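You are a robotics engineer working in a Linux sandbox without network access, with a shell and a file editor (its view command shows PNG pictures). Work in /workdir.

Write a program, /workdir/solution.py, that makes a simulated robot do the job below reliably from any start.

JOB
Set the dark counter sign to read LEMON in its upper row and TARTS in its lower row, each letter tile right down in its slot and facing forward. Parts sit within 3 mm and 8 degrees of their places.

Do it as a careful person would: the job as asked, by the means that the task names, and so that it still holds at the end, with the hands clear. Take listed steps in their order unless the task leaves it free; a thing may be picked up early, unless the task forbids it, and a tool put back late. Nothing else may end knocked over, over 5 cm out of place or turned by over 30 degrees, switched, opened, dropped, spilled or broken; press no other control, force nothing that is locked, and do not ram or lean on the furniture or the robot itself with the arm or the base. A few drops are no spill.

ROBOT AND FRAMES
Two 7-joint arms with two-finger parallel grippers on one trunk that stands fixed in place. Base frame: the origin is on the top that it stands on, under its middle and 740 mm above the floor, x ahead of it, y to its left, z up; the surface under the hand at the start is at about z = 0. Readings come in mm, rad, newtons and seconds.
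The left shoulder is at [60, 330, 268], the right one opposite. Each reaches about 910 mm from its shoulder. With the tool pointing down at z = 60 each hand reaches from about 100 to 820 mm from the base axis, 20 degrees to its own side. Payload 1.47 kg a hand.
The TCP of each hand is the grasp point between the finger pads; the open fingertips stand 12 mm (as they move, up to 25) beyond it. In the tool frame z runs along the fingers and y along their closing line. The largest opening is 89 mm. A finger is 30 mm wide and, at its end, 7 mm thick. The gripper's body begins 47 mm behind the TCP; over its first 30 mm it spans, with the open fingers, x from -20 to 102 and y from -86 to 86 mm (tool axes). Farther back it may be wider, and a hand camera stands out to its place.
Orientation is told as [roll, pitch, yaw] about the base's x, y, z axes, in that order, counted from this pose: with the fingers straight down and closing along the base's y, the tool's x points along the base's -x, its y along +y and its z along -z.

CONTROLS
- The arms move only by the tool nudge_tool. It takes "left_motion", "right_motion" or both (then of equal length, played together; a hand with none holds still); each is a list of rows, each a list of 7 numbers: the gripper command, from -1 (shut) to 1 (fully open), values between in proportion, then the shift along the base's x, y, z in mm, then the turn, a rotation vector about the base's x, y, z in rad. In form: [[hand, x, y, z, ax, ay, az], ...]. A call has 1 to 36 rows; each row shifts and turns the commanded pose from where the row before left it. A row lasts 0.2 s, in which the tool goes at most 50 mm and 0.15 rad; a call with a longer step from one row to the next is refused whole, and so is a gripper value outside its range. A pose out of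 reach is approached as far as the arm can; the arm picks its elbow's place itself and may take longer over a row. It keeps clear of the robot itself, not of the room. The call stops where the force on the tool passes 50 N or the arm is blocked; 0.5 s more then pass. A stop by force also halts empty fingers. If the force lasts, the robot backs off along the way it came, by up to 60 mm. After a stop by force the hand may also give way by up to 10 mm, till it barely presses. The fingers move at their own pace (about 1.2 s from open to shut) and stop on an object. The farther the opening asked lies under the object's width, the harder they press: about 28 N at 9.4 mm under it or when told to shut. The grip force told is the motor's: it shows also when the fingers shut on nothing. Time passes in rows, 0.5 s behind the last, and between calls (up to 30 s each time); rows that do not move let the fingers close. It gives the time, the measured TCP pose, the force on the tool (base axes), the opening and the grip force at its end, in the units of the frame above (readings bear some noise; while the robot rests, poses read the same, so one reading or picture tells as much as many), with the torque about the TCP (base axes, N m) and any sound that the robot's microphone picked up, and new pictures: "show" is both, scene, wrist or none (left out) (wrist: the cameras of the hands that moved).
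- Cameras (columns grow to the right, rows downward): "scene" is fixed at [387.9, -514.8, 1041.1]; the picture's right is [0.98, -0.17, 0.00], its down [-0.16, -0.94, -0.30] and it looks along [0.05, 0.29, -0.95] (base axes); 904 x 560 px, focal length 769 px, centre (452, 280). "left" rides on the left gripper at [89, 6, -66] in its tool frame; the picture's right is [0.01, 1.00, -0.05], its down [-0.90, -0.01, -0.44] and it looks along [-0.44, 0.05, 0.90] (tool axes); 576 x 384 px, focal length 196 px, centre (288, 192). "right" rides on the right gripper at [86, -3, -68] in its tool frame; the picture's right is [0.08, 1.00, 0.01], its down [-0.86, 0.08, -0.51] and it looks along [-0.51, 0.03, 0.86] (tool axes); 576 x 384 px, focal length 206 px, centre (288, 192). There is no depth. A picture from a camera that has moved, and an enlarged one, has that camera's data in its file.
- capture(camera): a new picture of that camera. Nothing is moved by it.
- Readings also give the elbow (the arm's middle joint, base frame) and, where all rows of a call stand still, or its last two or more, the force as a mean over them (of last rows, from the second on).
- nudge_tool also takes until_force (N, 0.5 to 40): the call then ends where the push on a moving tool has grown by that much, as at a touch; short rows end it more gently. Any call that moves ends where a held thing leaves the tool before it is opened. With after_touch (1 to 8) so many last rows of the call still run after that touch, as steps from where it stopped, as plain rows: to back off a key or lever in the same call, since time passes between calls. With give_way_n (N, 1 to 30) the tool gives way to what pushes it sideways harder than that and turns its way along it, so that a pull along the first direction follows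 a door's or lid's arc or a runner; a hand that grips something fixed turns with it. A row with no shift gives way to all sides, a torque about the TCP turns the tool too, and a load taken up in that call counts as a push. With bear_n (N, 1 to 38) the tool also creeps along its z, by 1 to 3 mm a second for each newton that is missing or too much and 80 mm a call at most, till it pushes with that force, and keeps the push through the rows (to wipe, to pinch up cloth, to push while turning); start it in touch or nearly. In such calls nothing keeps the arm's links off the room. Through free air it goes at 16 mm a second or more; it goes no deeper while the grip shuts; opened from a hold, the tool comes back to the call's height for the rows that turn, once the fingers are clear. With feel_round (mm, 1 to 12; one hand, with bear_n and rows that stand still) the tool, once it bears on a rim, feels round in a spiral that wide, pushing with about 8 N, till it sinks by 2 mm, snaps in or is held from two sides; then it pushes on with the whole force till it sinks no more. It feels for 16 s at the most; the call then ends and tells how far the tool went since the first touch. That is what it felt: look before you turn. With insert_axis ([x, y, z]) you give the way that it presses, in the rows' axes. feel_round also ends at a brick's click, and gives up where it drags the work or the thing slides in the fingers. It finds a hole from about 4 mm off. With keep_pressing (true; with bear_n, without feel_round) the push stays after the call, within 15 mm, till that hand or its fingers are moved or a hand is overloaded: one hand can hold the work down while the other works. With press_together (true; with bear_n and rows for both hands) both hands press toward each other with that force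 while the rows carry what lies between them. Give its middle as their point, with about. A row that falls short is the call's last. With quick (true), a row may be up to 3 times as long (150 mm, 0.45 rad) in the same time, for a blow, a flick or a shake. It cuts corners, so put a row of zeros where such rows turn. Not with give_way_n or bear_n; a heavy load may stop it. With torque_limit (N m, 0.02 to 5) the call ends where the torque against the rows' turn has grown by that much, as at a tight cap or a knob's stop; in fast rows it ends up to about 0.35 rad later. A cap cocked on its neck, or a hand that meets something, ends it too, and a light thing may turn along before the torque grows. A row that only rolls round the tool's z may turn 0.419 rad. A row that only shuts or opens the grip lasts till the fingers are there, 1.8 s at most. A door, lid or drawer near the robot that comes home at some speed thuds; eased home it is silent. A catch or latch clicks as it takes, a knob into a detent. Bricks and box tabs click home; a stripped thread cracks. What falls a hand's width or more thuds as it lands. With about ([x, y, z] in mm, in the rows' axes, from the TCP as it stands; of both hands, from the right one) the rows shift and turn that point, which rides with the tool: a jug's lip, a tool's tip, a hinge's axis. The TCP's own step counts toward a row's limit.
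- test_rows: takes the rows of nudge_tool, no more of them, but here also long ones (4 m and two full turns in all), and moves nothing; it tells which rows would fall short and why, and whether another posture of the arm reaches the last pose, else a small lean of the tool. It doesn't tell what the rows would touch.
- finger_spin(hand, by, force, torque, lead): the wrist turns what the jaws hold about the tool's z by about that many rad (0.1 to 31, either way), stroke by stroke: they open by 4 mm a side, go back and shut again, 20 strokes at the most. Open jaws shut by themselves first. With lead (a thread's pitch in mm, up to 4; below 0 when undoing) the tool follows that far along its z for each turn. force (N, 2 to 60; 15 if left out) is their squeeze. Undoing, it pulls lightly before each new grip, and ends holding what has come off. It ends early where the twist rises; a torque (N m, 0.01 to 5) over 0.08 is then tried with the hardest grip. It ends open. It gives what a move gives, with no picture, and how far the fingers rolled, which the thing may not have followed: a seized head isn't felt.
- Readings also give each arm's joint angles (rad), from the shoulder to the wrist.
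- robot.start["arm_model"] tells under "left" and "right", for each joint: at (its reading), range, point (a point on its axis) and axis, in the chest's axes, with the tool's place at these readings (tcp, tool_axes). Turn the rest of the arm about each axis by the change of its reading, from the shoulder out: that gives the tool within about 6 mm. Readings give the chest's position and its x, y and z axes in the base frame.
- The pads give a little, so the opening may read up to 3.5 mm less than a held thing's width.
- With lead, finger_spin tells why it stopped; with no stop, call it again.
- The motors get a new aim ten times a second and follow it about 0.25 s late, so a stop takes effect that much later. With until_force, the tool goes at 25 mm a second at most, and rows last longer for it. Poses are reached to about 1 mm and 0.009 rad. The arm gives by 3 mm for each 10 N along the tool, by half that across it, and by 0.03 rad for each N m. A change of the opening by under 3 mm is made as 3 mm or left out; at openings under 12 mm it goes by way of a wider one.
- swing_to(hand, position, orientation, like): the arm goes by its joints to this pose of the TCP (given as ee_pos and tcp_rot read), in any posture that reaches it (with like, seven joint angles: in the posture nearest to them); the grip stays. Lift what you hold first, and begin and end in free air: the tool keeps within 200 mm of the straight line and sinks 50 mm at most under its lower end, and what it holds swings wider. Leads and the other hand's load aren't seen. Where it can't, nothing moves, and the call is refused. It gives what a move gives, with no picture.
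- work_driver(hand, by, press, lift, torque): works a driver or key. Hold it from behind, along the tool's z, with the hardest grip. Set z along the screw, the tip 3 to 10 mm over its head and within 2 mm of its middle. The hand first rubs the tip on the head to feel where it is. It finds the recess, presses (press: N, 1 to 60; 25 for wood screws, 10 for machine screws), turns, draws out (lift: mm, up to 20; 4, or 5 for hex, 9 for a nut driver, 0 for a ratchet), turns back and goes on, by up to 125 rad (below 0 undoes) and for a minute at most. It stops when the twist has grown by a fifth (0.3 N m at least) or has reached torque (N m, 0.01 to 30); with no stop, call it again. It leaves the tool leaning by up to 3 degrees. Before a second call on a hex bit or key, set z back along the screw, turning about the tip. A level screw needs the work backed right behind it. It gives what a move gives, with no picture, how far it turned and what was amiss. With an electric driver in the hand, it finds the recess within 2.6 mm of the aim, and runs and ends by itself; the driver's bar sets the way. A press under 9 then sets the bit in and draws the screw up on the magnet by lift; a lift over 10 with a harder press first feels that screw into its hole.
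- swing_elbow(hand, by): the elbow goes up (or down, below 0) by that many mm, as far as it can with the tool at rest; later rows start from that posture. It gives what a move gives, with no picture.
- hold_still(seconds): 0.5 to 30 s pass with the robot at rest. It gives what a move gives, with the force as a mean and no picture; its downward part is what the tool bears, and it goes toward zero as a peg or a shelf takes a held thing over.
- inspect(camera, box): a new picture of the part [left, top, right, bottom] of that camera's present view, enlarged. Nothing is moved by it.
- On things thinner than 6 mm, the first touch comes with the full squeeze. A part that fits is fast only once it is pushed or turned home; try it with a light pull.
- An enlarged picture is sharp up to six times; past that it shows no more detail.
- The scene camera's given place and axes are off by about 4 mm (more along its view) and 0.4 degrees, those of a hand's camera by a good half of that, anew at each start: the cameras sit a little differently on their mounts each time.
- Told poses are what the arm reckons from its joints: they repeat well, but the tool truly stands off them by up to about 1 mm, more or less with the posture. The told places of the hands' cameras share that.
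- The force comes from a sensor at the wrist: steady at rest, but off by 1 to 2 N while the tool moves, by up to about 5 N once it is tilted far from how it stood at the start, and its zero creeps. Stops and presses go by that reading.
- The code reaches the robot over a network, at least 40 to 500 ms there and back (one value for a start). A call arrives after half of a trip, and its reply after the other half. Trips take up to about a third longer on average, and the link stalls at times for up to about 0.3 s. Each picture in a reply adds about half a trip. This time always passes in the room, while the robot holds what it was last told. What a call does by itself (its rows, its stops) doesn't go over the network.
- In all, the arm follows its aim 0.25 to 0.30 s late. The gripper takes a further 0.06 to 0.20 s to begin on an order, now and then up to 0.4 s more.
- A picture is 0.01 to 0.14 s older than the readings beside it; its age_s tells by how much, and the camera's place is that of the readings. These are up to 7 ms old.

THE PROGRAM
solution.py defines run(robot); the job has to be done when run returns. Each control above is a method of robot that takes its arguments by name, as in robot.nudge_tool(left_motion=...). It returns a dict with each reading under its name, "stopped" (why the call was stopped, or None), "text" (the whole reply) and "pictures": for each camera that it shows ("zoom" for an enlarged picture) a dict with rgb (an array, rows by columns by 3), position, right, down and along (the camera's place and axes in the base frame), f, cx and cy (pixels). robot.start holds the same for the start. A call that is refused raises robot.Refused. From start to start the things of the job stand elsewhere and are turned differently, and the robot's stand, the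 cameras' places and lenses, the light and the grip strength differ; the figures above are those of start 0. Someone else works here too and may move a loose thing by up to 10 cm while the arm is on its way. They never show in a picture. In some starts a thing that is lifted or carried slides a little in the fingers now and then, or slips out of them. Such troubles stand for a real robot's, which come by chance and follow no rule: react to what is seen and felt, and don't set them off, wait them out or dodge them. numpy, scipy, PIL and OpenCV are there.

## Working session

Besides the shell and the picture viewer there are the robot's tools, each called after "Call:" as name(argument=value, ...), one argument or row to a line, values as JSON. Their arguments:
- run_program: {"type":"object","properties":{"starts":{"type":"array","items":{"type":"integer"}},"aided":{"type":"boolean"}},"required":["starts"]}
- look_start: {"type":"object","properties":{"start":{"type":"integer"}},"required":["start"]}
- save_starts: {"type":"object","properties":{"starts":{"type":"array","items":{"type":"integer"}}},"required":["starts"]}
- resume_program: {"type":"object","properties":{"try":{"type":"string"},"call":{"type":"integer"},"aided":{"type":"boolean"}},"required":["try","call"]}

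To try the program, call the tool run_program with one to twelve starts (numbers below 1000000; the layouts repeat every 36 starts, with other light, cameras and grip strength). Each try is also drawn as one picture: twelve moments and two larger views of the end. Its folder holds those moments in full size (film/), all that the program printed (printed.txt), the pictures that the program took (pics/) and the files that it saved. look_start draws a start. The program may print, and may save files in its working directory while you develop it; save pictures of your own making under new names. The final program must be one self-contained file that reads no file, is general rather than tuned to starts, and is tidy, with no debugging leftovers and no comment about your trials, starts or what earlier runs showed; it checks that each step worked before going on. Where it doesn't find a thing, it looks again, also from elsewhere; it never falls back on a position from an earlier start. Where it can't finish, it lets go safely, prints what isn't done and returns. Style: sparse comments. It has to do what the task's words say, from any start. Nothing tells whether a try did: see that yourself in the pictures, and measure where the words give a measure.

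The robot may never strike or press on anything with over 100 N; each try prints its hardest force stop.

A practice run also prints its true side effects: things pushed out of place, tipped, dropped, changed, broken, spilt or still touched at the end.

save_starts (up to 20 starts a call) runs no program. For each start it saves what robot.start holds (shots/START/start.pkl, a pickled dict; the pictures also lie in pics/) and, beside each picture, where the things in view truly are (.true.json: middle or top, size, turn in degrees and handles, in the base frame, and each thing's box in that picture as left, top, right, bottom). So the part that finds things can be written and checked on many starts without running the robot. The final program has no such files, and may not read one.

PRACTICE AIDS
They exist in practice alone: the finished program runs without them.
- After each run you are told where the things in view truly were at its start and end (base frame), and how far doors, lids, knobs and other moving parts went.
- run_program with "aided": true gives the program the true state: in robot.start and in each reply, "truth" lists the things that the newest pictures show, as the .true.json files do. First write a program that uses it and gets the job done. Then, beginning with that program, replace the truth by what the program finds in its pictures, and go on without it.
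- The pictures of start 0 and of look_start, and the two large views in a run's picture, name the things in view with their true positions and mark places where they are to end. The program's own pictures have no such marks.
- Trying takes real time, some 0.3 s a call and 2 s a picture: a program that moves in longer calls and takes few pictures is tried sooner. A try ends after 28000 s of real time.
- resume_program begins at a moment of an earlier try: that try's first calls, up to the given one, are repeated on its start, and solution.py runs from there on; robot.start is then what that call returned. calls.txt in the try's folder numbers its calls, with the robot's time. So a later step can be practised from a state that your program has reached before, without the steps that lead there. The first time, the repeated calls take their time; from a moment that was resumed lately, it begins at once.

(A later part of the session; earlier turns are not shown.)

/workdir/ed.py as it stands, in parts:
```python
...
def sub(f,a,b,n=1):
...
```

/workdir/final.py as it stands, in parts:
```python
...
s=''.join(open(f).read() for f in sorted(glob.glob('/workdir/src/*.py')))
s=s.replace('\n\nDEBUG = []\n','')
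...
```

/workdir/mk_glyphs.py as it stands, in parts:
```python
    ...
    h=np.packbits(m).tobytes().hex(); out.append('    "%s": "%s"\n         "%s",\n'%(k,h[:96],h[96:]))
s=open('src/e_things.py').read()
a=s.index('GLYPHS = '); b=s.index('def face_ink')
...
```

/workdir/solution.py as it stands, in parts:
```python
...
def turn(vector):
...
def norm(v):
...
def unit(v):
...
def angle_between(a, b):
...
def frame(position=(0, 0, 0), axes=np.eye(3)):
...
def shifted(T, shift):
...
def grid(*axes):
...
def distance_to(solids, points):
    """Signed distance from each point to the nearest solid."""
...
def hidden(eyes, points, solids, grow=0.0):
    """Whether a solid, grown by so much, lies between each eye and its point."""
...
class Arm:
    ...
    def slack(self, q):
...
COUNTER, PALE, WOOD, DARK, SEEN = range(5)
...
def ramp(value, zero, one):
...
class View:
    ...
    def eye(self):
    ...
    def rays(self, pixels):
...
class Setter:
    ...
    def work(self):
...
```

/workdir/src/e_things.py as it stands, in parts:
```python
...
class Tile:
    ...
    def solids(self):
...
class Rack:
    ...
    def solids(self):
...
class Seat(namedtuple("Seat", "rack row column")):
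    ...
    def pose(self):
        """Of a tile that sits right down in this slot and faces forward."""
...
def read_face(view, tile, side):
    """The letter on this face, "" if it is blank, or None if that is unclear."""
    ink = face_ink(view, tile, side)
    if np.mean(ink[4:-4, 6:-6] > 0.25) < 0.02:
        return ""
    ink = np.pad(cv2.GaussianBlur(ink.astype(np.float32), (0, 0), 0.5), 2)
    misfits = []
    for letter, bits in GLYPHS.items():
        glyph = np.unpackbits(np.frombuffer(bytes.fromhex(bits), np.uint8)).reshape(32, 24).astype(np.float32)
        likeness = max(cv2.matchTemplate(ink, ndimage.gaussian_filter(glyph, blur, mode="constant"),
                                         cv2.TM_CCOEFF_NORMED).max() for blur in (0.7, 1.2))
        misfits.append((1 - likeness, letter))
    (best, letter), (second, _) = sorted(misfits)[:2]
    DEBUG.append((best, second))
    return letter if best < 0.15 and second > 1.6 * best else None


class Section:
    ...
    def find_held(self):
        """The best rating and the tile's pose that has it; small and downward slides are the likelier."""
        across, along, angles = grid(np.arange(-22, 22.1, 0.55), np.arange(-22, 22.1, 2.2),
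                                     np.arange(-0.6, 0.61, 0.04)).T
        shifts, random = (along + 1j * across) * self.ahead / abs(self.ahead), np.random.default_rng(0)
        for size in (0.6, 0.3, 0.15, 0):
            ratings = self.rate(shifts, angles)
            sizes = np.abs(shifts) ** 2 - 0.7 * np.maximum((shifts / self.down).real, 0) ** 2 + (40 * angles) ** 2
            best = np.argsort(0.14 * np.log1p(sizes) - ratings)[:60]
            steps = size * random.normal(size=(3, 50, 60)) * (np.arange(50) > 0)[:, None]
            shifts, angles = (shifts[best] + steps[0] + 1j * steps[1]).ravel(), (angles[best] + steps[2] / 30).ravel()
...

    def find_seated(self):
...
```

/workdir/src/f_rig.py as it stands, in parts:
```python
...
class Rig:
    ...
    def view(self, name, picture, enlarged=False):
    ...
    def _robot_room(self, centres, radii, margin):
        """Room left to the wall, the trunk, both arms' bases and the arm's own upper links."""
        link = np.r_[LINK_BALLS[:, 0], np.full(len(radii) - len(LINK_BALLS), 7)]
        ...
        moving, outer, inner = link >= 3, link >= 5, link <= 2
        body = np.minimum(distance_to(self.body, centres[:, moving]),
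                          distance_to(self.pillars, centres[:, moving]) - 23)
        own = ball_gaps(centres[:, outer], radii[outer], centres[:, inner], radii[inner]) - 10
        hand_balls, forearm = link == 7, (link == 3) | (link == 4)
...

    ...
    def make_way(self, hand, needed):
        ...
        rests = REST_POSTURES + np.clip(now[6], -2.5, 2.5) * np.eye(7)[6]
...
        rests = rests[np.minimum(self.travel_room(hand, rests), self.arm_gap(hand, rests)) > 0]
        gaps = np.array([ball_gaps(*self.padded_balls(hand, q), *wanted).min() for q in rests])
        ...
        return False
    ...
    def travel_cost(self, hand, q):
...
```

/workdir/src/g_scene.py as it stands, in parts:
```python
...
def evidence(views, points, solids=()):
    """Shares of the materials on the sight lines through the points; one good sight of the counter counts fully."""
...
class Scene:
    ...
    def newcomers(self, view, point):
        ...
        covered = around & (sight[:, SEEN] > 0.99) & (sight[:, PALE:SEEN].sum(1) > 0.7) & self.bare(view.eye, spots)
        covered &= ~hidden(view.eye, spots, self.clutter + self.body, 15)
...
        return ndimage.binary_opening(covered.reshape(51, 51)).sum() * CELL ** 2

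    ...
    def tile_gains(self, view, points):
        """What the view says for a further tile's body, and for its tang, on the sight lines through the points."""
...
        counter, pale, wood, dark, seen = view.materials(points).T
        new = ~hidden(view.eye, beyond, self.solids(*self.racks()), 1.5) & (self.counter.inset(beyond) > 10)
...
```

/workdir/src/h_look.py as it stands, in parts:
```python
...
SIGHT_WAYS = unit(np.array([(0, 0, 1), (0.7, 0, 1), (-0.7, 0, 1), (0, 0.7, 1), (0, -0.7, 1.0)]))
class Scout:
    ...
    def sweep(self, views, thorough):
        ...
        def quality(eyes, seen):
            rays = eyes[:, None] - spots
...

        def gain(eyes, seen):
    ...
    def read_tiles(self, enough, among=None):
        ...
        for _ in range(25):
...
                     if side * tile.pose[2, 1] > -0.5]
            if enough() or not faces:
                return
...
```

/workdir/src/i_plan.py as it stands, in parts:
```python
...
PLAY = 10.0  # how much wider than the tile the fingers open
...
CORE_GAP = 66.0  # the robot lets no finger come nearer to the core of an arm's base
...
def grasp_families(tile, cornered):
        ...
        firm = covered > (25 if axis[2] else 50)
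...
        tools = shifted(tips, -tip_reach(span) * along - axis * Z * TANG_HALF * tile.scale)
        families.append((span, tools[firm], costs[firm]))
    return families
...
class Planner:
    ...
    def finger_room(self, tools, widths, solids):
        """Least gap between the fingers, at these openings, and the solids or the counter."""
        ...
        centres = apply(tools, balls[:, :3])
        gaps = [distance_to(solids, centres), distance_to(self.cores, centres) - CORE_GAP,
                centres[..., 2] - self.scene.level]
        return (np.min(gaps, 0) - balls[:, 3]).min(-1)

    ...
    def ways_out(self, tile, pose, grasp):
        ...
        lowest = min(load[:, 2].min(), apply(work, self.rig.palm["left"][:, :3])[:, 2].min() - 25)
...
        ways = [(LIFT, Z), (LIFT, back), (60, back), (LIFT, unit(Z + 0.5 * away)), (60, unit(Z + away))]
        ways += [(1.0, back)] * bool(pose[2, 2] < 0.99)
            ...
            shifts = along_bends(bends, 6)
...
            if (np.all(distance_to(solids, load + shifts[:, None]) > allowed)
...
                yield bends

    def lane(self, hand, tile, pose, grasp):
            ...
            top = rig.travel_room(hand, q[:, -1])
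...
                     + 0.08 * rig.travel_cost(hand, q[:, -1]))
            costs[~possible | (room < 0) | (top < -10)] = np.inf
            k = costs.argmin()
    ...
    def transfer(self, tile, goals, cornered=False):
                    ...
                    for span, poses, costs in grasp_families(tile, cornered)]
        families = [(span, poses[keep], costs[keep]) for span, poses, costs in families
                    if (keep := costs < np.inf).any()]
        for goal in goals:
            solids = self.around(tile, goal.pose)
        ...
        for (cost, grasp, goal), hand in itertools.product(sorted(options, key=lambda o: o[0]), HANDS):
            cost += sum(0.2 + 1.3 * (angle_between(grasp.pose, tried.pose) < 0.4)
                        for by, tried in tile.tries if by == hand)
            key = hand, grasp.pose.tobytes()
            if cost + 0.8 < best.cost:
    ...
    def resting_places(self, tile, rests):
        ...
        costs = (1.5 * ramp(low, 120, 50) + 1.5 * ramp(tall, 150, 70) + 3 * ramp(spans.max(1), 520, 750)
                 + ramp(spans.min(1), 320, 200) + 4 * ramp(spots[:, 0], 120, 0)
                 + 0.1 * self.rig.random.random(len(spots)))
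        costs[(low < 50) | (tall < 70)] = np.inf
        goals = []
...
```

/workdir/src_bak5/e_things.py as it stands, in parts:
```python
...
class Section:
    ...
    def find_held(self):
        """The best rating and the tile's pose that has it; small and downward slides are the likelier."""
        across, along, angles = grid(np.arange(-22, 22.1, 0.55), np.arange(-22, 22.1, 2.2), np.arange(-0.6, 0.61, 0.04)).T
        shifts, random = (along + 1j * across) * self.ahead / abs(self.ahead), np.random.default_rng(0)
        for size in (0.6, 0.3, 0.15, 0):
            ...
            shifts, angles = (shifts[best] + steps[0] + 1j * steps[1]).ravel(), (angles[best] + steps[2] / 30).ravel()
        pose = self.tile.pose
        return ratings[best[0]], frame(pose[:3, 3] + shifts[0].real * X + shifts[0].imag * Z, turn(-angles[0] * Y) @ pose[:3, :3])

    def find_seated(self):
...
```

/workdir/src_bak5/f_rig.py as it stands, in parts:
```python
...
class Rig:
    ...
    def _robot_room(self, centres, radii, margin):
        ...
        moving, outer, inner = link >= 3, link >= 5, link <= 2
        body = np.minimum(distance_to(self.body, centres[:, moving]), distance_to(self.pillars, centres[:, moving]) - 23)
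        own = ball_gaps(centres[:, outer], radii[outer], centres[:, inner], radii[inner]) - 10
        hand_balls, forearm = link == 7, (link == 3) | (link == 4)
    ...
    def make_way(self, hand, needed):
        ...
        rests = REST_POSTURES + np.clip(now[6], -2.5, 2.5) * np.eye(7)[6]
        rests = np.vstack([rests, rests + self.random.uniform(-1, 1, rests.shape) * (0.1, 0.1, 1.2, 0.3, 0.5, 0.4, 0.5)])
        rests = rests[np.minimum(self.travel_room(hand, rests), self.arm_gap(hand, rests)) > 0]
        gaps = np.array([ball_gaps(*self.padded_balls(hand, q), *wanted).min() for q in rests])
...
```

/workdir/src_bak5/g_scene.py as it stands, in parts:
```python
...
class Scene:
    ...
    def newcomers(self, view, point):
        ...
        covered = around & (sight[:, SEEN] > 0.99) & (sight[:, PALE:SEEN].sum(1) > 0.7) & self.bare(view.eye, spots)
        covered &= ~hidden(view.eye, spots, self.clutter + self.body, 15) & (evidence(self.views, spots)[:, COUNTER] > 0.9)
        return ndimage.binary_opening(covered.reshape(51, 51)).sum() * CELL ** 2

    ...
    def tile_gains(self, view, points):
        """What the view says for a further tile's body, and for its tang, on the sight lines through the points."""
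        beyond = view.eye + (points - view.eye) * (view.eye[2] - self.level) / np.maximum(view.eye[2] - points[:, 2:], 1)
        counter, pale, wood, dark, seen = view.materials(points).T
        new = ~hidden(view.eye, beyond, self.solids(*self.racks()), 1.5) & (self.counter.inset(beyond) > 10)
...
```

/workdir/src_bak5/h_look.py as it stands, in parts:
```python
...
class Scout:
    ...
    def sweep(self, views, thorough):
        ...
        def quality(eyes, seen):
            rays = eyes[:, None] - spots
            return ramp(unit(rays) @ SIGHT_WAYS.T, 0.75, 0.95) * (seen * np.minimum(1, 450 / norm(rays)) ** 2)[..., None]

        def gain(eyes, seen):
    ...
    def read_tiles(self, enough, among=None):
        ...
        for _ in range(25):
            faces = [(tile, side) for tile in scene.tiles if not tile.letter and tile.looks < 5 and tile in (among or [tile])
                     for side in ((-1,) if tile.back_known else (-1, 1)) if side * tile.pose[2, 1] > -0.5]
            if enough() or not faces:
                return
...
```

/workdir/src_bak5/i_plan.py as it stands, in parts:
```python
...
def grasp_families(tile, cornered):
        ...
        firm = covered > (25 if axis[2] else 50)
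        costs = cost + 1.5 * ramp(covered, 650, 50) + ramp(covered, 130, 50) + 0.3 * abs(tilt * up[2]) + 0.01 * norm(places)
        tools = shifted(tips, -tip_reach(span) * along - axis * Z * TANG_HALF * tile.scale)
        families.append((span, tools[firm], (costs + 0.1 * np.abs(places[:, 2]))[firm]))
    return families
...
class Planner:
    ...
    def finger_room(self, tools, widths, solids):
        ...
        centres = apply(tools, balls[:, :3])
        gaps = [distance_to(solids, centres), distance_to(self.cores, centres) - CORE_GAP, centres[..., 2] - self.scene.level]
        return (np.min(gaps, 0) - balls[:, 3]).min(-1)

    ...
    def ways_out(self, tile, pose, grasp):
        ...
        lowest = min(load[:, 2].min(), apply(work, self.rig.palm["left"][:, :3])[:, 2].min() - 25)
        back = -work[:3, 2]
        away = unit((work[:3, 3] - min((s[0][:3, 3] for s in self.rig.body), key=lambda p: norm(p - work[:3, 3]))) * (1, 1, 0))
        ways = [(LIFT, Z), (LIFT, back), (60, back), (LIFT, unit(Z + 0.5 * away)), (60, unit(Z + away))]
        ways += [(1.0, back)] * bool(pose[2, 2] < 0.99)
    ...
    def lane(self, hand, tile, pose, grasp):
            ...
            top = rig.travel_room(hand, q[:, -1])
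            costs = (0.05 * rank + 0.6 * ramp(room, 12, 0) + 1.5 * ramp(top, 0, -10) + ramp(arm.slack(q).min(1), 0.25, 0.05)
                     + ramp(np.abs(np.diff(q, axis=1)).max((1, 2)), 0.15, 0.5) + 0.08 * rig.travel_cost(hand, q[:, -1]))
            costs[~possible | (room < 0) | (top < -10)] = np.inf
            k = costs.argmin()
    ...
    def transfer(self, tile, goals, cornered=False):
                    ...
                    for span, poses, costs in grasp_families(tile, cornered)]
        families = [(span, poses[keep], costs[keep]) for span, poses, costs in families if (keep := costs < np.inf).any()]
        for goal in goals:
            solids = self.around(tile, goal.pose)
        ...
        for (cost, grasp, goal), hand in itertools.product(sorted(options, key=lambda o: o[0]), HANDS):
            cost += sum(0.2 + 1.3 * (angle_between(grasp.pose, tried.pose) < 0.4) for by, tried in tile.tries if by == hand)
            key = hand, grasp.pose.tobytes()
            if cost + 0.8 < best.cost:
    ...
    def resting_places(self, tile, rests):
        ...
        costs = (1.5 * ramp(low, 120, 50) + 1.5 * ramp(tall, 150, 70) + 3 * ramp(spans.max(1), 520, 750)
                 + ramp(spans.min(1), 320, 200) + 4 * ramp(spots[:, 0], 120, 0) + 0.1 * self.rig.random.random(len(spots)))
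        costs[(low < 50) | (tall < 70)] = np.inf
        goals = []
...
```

```bash
cd /workdir && cat > e1.py <<'E'
from ed import *
sub('e_things.py','''        across, along, angles = grid(np.arange(-22, 22.1, 0.55), np.arange(-22, 22.1, 2.2), np.arange(-0.6, 0.61, 0.04)).T
''','''        across, along, angles = grid(np.arange(-22, 22.1, 0.55), np.arange(-22, 22.1, 2.2),
                                     np.arange(-0.6, 0.61, 0.04)).T
''')
sub('e_things.py','''        pose = self.tile.pose
        return ratings[best[0]], frame(pose[:3, 3] + shifts[0].real * X + shifts[0].imag * Z, turn(-angles[0] * Y) @ pose[:3, :3])
''','''        pose, slide = self.tile.pose, shifts[0].real * X + shifts[0].imag * Z
        return ratings[best[0]], frame(pose[:3, 3] + slide, turn(-angles[0] * Y) @ pose[:3, :3])
''')
sub('f_rig.py','''        body = np.minimum(distance_to(self.body, centres[:, moving]), distance_to(self.pillars, centres[:, moving]) - 23)
''','''        body = np.minimum(distance_to(self.body, centres[:, moving]),
                          distance_to(self.pillars, centres[:, moving]) - 23)
''')
sub('f_rig.py','''        rests = np.vstack([rests, rests + self.random.uniform(-1, 1, rests.shape) * (0.1, 0.1, 1.2, 0.3, 0.5, 0.4, 0.5)])
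''','''        varied = rests + self.random.uniform(-1, 1, rests.shape) * (0.1, 0.1, 1.2, 0.3, 0.5, 0.4, 0.5)
        rests = np.vstack([rests, varied])
''')
sub('g_scene.py','''        covered &= ~hidden(view.eye, spots, self.clutter + self.body, 15) & (evidence(self.views, spots)[:, COUNTER] > 0.9)
''','''        covered &= ~hidden(view.eye, spots, self.clutter + self.body, 15)
        covered &= evidence(self.views, spots)[:, COUNTER] > 0.9
''')
sub('g_scene.py','''        beyond = view.eye + (points - view.eye) * (view.eye[2] - self.level) / np.maximum(view.eye[2] - points[:, 2:], 1)
''','''        rays = points - view.eye
        beyond = view.eye + rays * (view.eye[2] - self.level) / np.maximum(-rays[:, 2:], 1)
''')
sub('h_look.py','''            return ramp(unit(rays) @ SIGHT_WAYS.T, 0.75, 0.95) * (seen * np.minimum(1, 450 / norm(rays)) ** 2)[..., None]
''','''            nearness = seen * np.minimum(1, 450 / norm(rays)) ** 2
            return ramp(unit(rays) @ SIGHT_WAYS.T, 0.75, 0.95) * nearness[..., None]
''')
sub('h_look.py','''            faces = [(tile, side) for tile in scene.tiles if not tile.letter and tile.looks < 5 and tile in (among or [tile])
                     for side in ((-1,) if tile.back_known else (-1, 1)) if side * tile.pose[2, 1] > -0.5]
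''','''            unread = [tile for tile in scene.tiles if not tile.letter and tile.looks < 5 and tile in (among or [tile])]
            faces = [(tile, side) for tile in unread for side in ((-1,) if tile.back_known else (-1, 1))
                     if side * tile.pose[2, 1] > -0.5]
''')
sub('i_plan.py','''        costs = cost + 1.5 * ramp(covered, 650, 50) + ramp(covered, 130, 50) + 0.3 * abs(tilt * up[2]) + 0.01 * norm(places)
''','''        costs = (cost + 1.5 * ramp(covered, 650, 50) + ramp(covered, 130, 50) + 0.3 * abs(tilt * up[2])
                 + 0.01 * norm(places) + 0.1 * np.abs(places[:, 2]))
''')
sub('i_plan.py','(costs + 0.1 * np.abs(places[:, 2]))[firm]','costs[firm]')
sub('i_plan.py','''        gaps = [distance_to(solids, centres), distance_to(self.cores, centres) - CORE_GAP, centres[..., 2] - self.scene.level]
''','''        gaps = [distance_to(solids, centres), distance_to(self.cores, centres) - CORE_GAP,
                centres[..., 2] - self.scene.level]
''')
sub('i_plan.py','''        back = -work[:3, 2]
        away = unit((work[:3, 3] - min((s[0][:3, 3] for s in self.rig.body), key=lambda p: norm(p - work[:3, 3]))) * (1, 1, 0))
''','''        from_body = min((work[:3, 3] - solid[0][:3, 3] for solid in self.rig.body), key=norm)
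        back, away = -work[:3, 2], unit(from_body * (1, 1, 0))
''')
sub('i_plan.py','''            if (np.all(distance_to(solids, load + shifts[:, None]) > allowed)
                    and self.finger_room(shifted(work, shifts), [grasp.span], solids).min() > 1
                    and self.finger_room(shifted(work, shifts), [grasp.span + PLAY], solids + there.solids()).min() > 1):
''','''            tools = shifted(work, shifts)
            if (np.all(distance_to(solids, load + shifts[:, None]) > allowed)
                    and self.finger_room(tools, [grasp.span], solids).min() > 1
                    and self.finger_room(tools, [grasp.span + PLAY], solids + there.solids()).min() > 1):
''')
sub('i_plan.py','''            costs = (0.05 * rank + 0.6 * ramp(room, 12, 0) + 1.5 * ramp(top, 0, -10) + ramp(arm.slack(q).min(1), 0.25, 0.05)
                     + ramp(np.abs(np.diff(q, axis=1)).max((1, 2)), 0.15, 0.5) + 0.08 * rig.travel_cost(hand, q[:, -1]))
''','''            strain = ramp(arm.slack(q).min(1), 0.25, 0.05) + ramp(np.abs(np.diff(q, axis=1)).max((1, 2)), 0.15, 0.5)
            costs = (0.05 * rank + 0.6 * ramp(room, 12, 0) + 1.5 * ramp(top, 0, -10) + strain
                     + 0.08 * rig.travel_cost(hand, q[:, -1]))
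''')
sub('i_plan.py','''        families = [(span, poses[keep], costs[keep]) for span, poses, costs in families if (keep := costs < np.inf).any()]
''','''        families = [(span, poses[keep], costs[keep]) for span, poses, costs in families
                    if (keep := costs < np.inf).any()]
''')
sub('i_plan.py','''            cost += sum(0.2 + 1.3 * (angle_between(grasp.pose, tried.pose) < 0.4) for by, tried in tile.tries if by == hand)
''','''            cost += sum(0.2 + 1.3 * (angle_between(grasp.pose, tried.pose) < 0.4)
                        for by, tried in tile.tries if by == hand)
''')
sub('i_plan.py','''                 + ramp(spans.min(1), 320, 200) + 4 * ramp(spots[:, 0], 120, 0) + 0.1 * self.rig.random.random(len(spots)))
''','''                 + ramp(spans.min(1), 320, 200) + 4 * ramp(spots[:, 0], 120, 0)
                 + 0.1 * self.rig.random.random(len(spots)))
''')
sub('e_things.py','''    if np.mean(ink[4:-4, 6:-6] > 0.25) < 0.02:
        return ""
    return letter_of(ink)


def letter_of(ink):
''','''    if np.mean(ink[4:-4, 6:-6] > 0.25) < 0.02:
        return ""
''')
E
PYTHONPATH=. python3 e1.py && python3 final.py && grep -n "#" solution.py | cut -c1-150 && export OMP_NUM_THREADS=1 OPENBLAS_NUM_THREADS=1 && timeout 500 python3 kin.py 0 | tail -4; ls runs/032_start123 runs/032_start123/pics | head -20
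```

```text
unused run
set()
2545 lines ['                print(f"The {hand} hand cannot look round: {trouble}")', '                print(f"Trying again: {trouble}")', '                print(f"The {hand} hand could not withdraw: {trouble}")', '    print(f"Not set: {\', \'.join(left)}." if left else f"The sign reads {\' \'.join(WORDS)}.")']
26:# ---------------------------------------------------------------- geometry
125:# ---------------------------------------------------------------- the robot's own shape
127:# Balls (link, x, y, z, radius) about the right shoulder, with all joints at zero; the left arm mirrors them.
295:# ---------------------------------------------------------------- cameras and colours
512:# ---------------------------------------------------------------- shapes and their fit to pictures
514:# Proportions of the set at scale 1; the scale itself is measured on the sign.
761:# ---------------------------------------------------------------- the things on the counter
764:# Turn and height of a tile's middle as it stands, lies on a face, lies on a side and stands on its head.
901:# The tiles' typeface: 32 rows of 24 one-millimetre bits. The last four keep look-alikes from passing.
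1042:# ---------------------------------------------------------------- moving the arms
1045:SWING_LEAN = -0.8  # with the upper arm farther back, a swing may end in another posture
1047:STIFFNESS = 2.0  # N per mm by which the arm gives
1085:        self.held = dict.fromkeys(HANDS)  # tiles, posed in the tool's frame
1443:# ---------------------------------------------------------------- finding the things
1739:# ---------------------------------------------------------------- looking
1742:CLEARLY = 3.0  # of a section's full rating of 4.7
2016:# ---------------------------------------------------------------- choosing grasps
2018:PLAY = 10.0  # how much wider than the tile the fingers open
2019:LIFT = 18.0  # takes the tang out of its slot
2021:CORE_GAP = 66.0  # the robot lets no finger come nearer to the core of an arm's base
2023:# The tool's pose in the tile's frame, and the tile's width between the fingers.
2025:# The tool's way from a grasp up to free air: the shifts at its bends, and the joints along it.
2027:# Where a tile is to go; seat is None on the open counter.
2212:# ---------------------------------------------------------------- the job
2216:PATIENCE = 10  # setbacks in a row after which the robot gives up
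0 OK 60 sw 23s Er2.7 Sr0.7 Tr0.4 Rl0.8 Ar0.6 Tr0.5 Ol0.4 Nl0.4 Ll0.4 Mr0.6
runs/032_start123:
calls.txt
film
film.png
log.pkl
out.txt
pics
printed.txt
solution.py
states.pkl

runs/032_start123/pics:
000_left.json
000_left.png
000_right.json
000_right.png
000_scene.json
000_scene.png
005_right.json
005_right.png
```

Call:
run_program(
  starts=[251,250,225,231,237,218],
)

```text
start 251: the program ran to its end; ended at 890 s after 471 calls; force stops 0; side effects: none; picture: runs/033_start251/film.png
truly, at the start (base frame, mm): counter sign middle [342.0, -186.0, 17.0], turned 136.0 degrees; letter t tile middle [592.0, -457.0, 18.0], turned 75.0 degrees; letter a tile middle [124.0, 138.0, 57.0], turned 124.0 degrees; letter r tile middle [106.0, 75.0, 29.0], turned -56.0 degrees; letter t tile middle [452.0, -376.0, 18.0], turned 79.0 degrees; letter s tile middle [492.0, -269.0, 18.0], turned 31.0 degrees; letter l tile middle [26.0, 111.0, 18.0], turned 59.0 degrees; letter e tile middle [621.0, -298.0, 57.0], turned 124.0 degrees; letter m tile middle [573.0, -227.0, 57.0], turned -56.0 degrees; letter o tile middle [172.0, 68.0, 57.0], turned 124.0 degrees; letter n tile middle [166.0, -124.0, 18.0], turned 38.0 degrees; letter h tile middle [196.0, 32.0, 57.0], turned -56.0 degrees; letter u tile middle [645.0, -334.0, 57.0], turned -56.0 degrees; letter p tile middle [597.0, -263.0, 57.0], turned -56.0 degrees; letter block middle [586.0, -296.0, 17.0], turned -56.0 degrees; letter c tile middle [148.0, 103.0, 57.0], turned -56.0 degrees
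truly, at the end (base frame, mm): counter sign middle [342.0, -190.0, 17.0], turned 135.0 degrees; letter t tile middle [328.0, -143.0, 29.0], turned 135.0 degrees; letter a tile middle [389.0, -204.0, 29.0], turned 134.0 degrees; letter r tile middle [358.0, -173.0, 30.0], turned 135.0 degrees; letter t tile middle [419.0, -235.0, 29.0], turned 135.0 degrees; letter s tile middle [298.0, -113.0, 29.0], turned 135.0 degrees; letter l tile middle [383.0, -270.0, 57.0], turned 135.0 degrees; letter e tile middle [353.0, -239.0, 57.0], turned 135.0 degrees; letter m tile middle [323.0, -209.0, 57.0], turned 135.0 degrees; letter o tile middle [293.0, -179.0, 57.0], turned 135.0 degrees; letter n tile middle [262.0, -148.0, 57.0], turned 135.0 degrees; sign card middle [690.0, -48.0, 88.0], turned -52.0 degrees; letter p tile middle [597.0, -263.0, 57.0], turned -56.0 degrees; letter block middle [586.0, -296.0, 17.0], turned -56.0 degrees; letter u tile middle [644.0, -334.0, 57.0], turned -56.0 degrees; letter h tile middle [196.0, 33.0, 57.0], turned -56.0 degrees
Trying again: the tile seems to have slid in the fingers
The sign reads LEMON TARTS.

start 250: the program ran to its end; ended at 839 s after 474 calls; force stops 0; side effects: none; picture: runs/033_start250/film.png
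truly, at the start (base frame, mm): counter sign middle [323.0, -274.0, 18.0], turned 94.0 degrees; letter t tile middle [125.0, -562.0, 19.0], turned -59.0 degrees; letter a tile middle [124.0, -48.0, 31.0], turned -97.0 degrees; letter r tile middle [300.0, -543.0, 60.0], turned -86.0 degrees; letter t tile middle [148.0, -501.0, 19.0], turned 36.0 degrees; letter s tile middle [240.0, -385.0, 19.0], turned -99.0 degrees; letter l tile middle [177.0, 127.0, 19.0], turned -17.0 degrees; letter e tile middle [171.0, -98.0, 60.0], turned 83.0 degrees; letter m tile middle [292.0, -454.0, 60.0], turned -86.0 degrees; letter o tile middle [181.0, -9.0, 60.0], turned 84.0 degrees; letter c tile middle [176.0, -53.0, 60.0], turned -97.0 degrees; letter u tile middle [304.0, -588.0, 60.0], turned -85.0 degrees; letter block middle [146.0, -72.0, 18.0], turned -97.0 degrees; letter p tile middle [296.0, -499.0, 60.0], turned -85.0 degrees; lid middle [645.0, 216.0, 154.0], turned -105.0 degrees; letter block middle [270.0, -523.0, 18.0], turned -85.0 degrees
truly, at the end (base frame, mm): counter sign middle [323.0, -279.0, 18.0], turned 94.0 degrees; letter t tile middle [354.0, -366.0, 31.0], turned 94.0 degrees; letter a tile middle [350.0, -322.0, 31.0], turned 94.0 degrees; letter r tile middle [347.0, -277.0, 31.0], turned 94.0 degrees; letter t tile middle [344.0, -233.0, 31.0], turned 94.0 degrees; letter s tile middle [340.0, -188.0, 31.0], turned 95.0 degrees; letter l tile middle [302.0, -370.0, 60.0], turned 94.0 degrees; letter e tile middle [298.0, -326.0, 60.0], turned 94.0 degrees; letter m tile middle [295.0, -281.0, 60.0], turned 94.0 degrees; letter o tile middle [291.0, -237.0, 60.0], turned 94.0 degrees; letter n tile middle [288.0, -192.0, 60.0], turned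 95.0 degrees; letter h tile middle [166.0, -142.0, 60.0], turned -96.0 degrees; letter c tile middle [176.0, -53.0, 60.0], turned -96.0 degrees; letter block middle [145.0, -72.0, 18.0], turned -96.0 degrees; lid middle [645.0, 216.0, 154.0], turned -105.0 degrees; letter p tile middle [296.0, -499.0, 60.0], turned -85.0 degrees
The sign reads LEMON TARTS.

start 225: the program ran to its end; ended at 1356 s after 659 calls; force stops 0; side effects: none; picture: runs/033_start225/film.png
truly, at the start (base frame, mm): counter sign middle [380.0, -25.0, 18.0], turned -137.0 degrees; letter t tile middle [472.0, -386.0, 19.0], turned 27.0 degrees; letter a tile middle [176.0, 152.0, 60.0], turned 129.0 degrees; letter r tile middle [164.0, 85.0, 31.0], turned -50.0 degrees; letter t tile middle [404.0, -319.0, 19.0], turned 125.0 degrees; letter s tile middle [348.0, -191.0, 19.0], turned 177.0 degrees; letter l tile middle [89.0, 195.0, -1.0], turned 9.0 degrees; letter e tile middle [499.0, -249.0, 60.0], turned 145.0 degrees; letter m tile middle [426.0, -200.0, 60.0], turned 145.0 degrees; letter o tile middle [232.0, 84.0, 60.0], turned -50.0 degrees; letter n tile middle [247.0, -21.0, 19.0], turned 126.0 degrees; letter p tile middle [462.0, -225.0, 60.0], turned -35.0 degrees; letter h tile middle [260.0, 50.0, 60.0], turned -51.0 degrees; letter u tile middle [535.0, -274.0, 60.0], turned -35.0 degrees; letter c tile middle [204.0, 118.0, 60.0], turned -51.0 degrees; letter block middle [465.0, -260.0, 18.0], turned -35.0 degrees
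truly, at the end (base frame, mm): counter sign middle [380.0, -27.0, 18.0], turned -136.0 degrees; letter t tile middle [427.0, 50.0, 31.0], turned -137.0 degrees; letter a tile middle [395.0, 20.0, 31.0], turned -137.0 degrees; letter r tile middle [364.0, -10.0, 31.0], turned -136.0 degrees; letter t tile middle [332.0, -40.0, 31.0], turned -138.0 degrees; letter s tile middle [300.0, -70.0, 31.0], turned -137.0 degrees; letter l tile middle [463.0, 13.0, 60.0], turned -136.0 degrees; letter e tile middle [431.0, -17.0, 60.0], turned -136.0 degrees; letter m tile middle [399.0, -47.0, 60.0], turned -136.0 degrees; letter o tile middle [367.0, -78.0, 60.0], turned -136.0 degrees; letter n tile middle [335.0, -107.0, 60.0], turned -136.0 degrees; letter h tile middle [259.0, 50.0, 60.0], turned -50.0 degrees; letter c tile middle [204.0, 118.0, 60.0], turned -50.0 degrees; letter block middle [196.0, 83.0, 18.0], turned -50.0 degrees; letter p tile middle [462.0, -224.0, 60.0], turned -35.0 degrees; letter block middle [464.0, -259.0, 18.0], turned -35.0 degrees
Trying again: the tile has left the fingers
The sign reads LEMON TARTS.

start 231: the program ran to its end; ended at 979 s after 502 calls; force stops 0; side effects: none; picture: runs/033_start231/film.png
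truly, at the start (base frame, mm): counter sign middle [512.0, 26.0, 17.0], turned -83.0 degrees; letter t tile middle [803.0, -103.0, 18.0], turned 99.0 degrees; letter a tile middle [113.0, 116.0, 59.0], turned 180.0 degrees; letter r tile middle [689.0, 72.0, 59.0], turned -10.0 degrees; letter t tile middle [686.0, -114.0, 18.0], turned -174.0 degrees; letter s tile middle [629.0, -142.0, 18.0], turned 78.0 degrees; letter l tile middle [85.0, 6.0, 18.0], turned -129.0 degrees; letter e tile middle [202.0, 115.0, 59.0], turned 180.0 degrees; letter m tile middle [776.0, 57.0, 59.0], turned 170.0 degrees; letter o tile middle [157.0, 63.0, 30.0], turned 0.0 degrees; letter n tile middle [275.0, 14.0, 18.0], turned 40.0 degrees; letter h tile middle [246.0, 115.0, 59.0], turned 0.0 degrees; letter c tile middle [158.0, 115.0, 59.0], turned 0.0 degrees; letter block middle [180.0, 87.0, 17.0], turned 0.0 degrees; letter p tile middle [732.0, 65.0, 59.0], turned -10.0 degrees
truly, at the end (base frame, mm): counter sign middle [512.0, 26.0, 17.0], turned -83.0 degrees; letter t tile middle [477.0, 112.0, 30.0], turned -83.0 degrees; letter a tile middle [483.0, 68.0, 30.0], turned -84.0 degrees; letter r tile middle [488.0, 23.0, 30.0], turned -83.0 degrees; letter t tile middle [493.0, -20.0, 30.0], turned -83.0 degrees; letter s tile middle [499.0, -64.0, 30.0], turned -83.0 degrees; letter l tile middle [529.0, 118.0, 59.0], turned -83.0 degrees; letter e tile middle [534.0, 74.0, 59.0], turned -83.0 degrees; letter m tile middle [540.0, 30.0, 60.0], turned -83.0 degrees; letter o tile middle [545.0, -14.0, 59.0], turned -83.0 degrees; letter n tile middle [550.0, -58.0, 59.0], turned -83.0 degrees; letter h tile middle [246.0, 115.0, 59.0], turned 0.0 degrees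; letter c tile middle [158.0, 115.0, 59.0], turned 0.0 degrees; letter block middle [180.0, 87.0, 17.0], turned 0.0 degrees; letter p tile middle [732.0, 65.0, 59.0], turned -10.0 degrees
The sign reads LEMON TARTS.

start 237: the program ran to its end; ended at 884 s after 504 calls; force stops 0; side effects: none; picture: runs/033_start237/film.png
truly, at the start (base frame, mm): counter sign middle [389.0, 112.0, 21.0], turned 26.0 degrees; letter t tile middle [30.0, -108.0, 22.0], turned 39.0 degrees; letter a tile middle [206.0, -93.0, 63.0], turned -148.0 degrees; letter r tile middle [281.0, -45.0, 63.0], turned 33.0 degrees; letter t tile middle [96.0, 58.0, 22.0], turned -151.0 degrees; letter s tile middle [202.0, 63.0, 12.0], turned -48.0 degrees; letter l tile middle [693.0, 375.0, 22.0], turned -147.0 degrees; letter e tile middle [630.0, 143.0, 34.0], turned -149.0 degrees; letter m tile middle [706.0, 189.0, 34.0], turned 31.0 degrees; letter o tile middle [771.0, 167.0, 63.0], turned -147.0 degrees; letter n tile middle [695.0, 121.0, 63.0], turned -149.0 degrees; sign card middle [418.0, -159.0, 96.0], turned -166.0 degrees; letter h tile middle [657.0, 98.0, 63.0], turned -149.0 degrees; letter p tile middle [244.0, -69.0, 63.0], turned -147.0 degrees; letter c tile middle [733.0, 144.0, 63.0], turned -149.0 degrees; letter block middle [699.0, 157.0, 21.0], turned -149.0 degrees
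truly, at the end (base frame, mm): counter sign middle [387.0, 113.0, 21.0], turned 25.0 degrees; letter t tile middle [316.0, 54.0, 34.0], turned 25.0 degrees; letter a tile middle [356.0, 73.0, 34.0], turned 25.0 degrees; letter r tile middle [397.0, 92.0, 34.0], turned 25.0 degrees; letter t tile middle [437.0, 110.0, 34.0], turned 25.0 degrees; letter s tile middle [477.0, 129.0, 34.0], turned 25.0 degrees; letter l tile middle [294.0, 103.0, 63.0], turned 26.0 degrees; letter e tile middle [335.0, 120.0, 63.0], turned 25.0 degrees; letter m tile middle [375.0, 139.0, 63.0], turned 25.0 degrees; letter o tile middle [415.0, 158.0, 63.0], turned 25.0 degrees; letter n tile middle [455.0, 176.0, 63.0], turned 25.0 degrees; letter h tile middle [657.0, 98.0, 63.0], turned -148.0 degrees; letter c tile middle [732.0, 145.0, 63.0], turned -148.0 degrees; letter block middle [699.0, 157.0, 21.0], turned -148.0 degrees; sign card middle [418.0, -159.0, 96.0], turned -166.0 degrees; letter p tile middle [244.0, -69.0, 63.0], turned -147.0 degrees
The sign reads LEMON TARTS.

start 218: the program ran to its end; ended at 930 s after 530 calls; force stops 0; side effects: none; picture: runs/033_start218/film.png
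truly, at the start (base frame, mm): counter sign middle [292.0, -150.0, 21.0], turned -55.0 degrees; letter t tile middle [370.0, -543.0, 22.0], turned -88.0 degrees; letter a tile middle [116.0, 142.0, 63.0], turned 143.0 degrees; letter r tile middle [475.0, -312.0, 63.0], turned 141.0 degrees; letter t tile middle [286.0, -453.0, 22.0], turned -148.0 degrees; letter s tile middle [303.0, -351.0, 22.0], turned 10.0 degrees; letter l tile middle [28.0, 149.0, 22.0], turned 65.0 degrees; letter e tile middle [186.0, 89.0, 63.0], turned 143.0 degrees; letter m tile middle [121.0, 74.0, 34.0], turned 143.0 degrees; letter o tile middle [543.0, -367.0, 63.0], turned 141.0 degrees; letter n tile middle [191.0, 22.0, 34.0], turned 143.0 degrees; letter h tile middle [222.0, 63.0, 63.0], turned -37.0 degrees; letter p tile middle [509.0, -339.0, 63.0], turned -39.0 degrees; letter c tile middle [151.0, 116.0, 63.0], turned -37.0 degrees; letter block middle [152.0, 80.0, 21.0], turned -37.0 degrees; letter u tile middle [577.0, -394.0, 63.0], turned -39.0 degrees
truly, at the end (base frame, mm): counter sign middle [290.0, -147.0, 21.0], turned -55.0 degrees; letter t tile middle [221.0, -89.0, 34.0], turned -56.0 degrees; letter a tile middle [246.0, -125.0, 34.0], turned -55.0 degrees; letter r tile middle [271.0, -161.0, 34.0], turned -55.0 degrees; letter t tile middle [296.0, -197.0, 34.0], turned -55.0 degrees; letter s tile middle [321.0, -233.0, 34.0], turned -55.0 degrees; letter l tile middle [263.0, -59.0, 63.0], turned -55.0 degrees; letter e tile middle [288.0, -95.0, 63.0], turned -55.0 degrees; letter m tile middle [313.0, -131.0, 63.0], turned -55.0 degrees; letter o tile middle [338.0, -167.0, 63.0], turned -55.0 degrees; letter n tile middle [363.0, -204.0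, 63.0], turned -56.0 degrees; letter h tile middle [221.0, 63.0, 63.0], turned -37.0 degrees; letter c tile middle [151.0, 116.0, 63.0], turned -37.0 degrees; letter block middle [152.0, 80.0, 21.0], turned -37.0 degrees; letter p tile middle [509.0, -339.0, 63.0], turned -39.0 degrees; letter u tile middle [577.0, -394.0, 63.0], turned -39.0 degrees
The sign reads LEMON TARTS.
```

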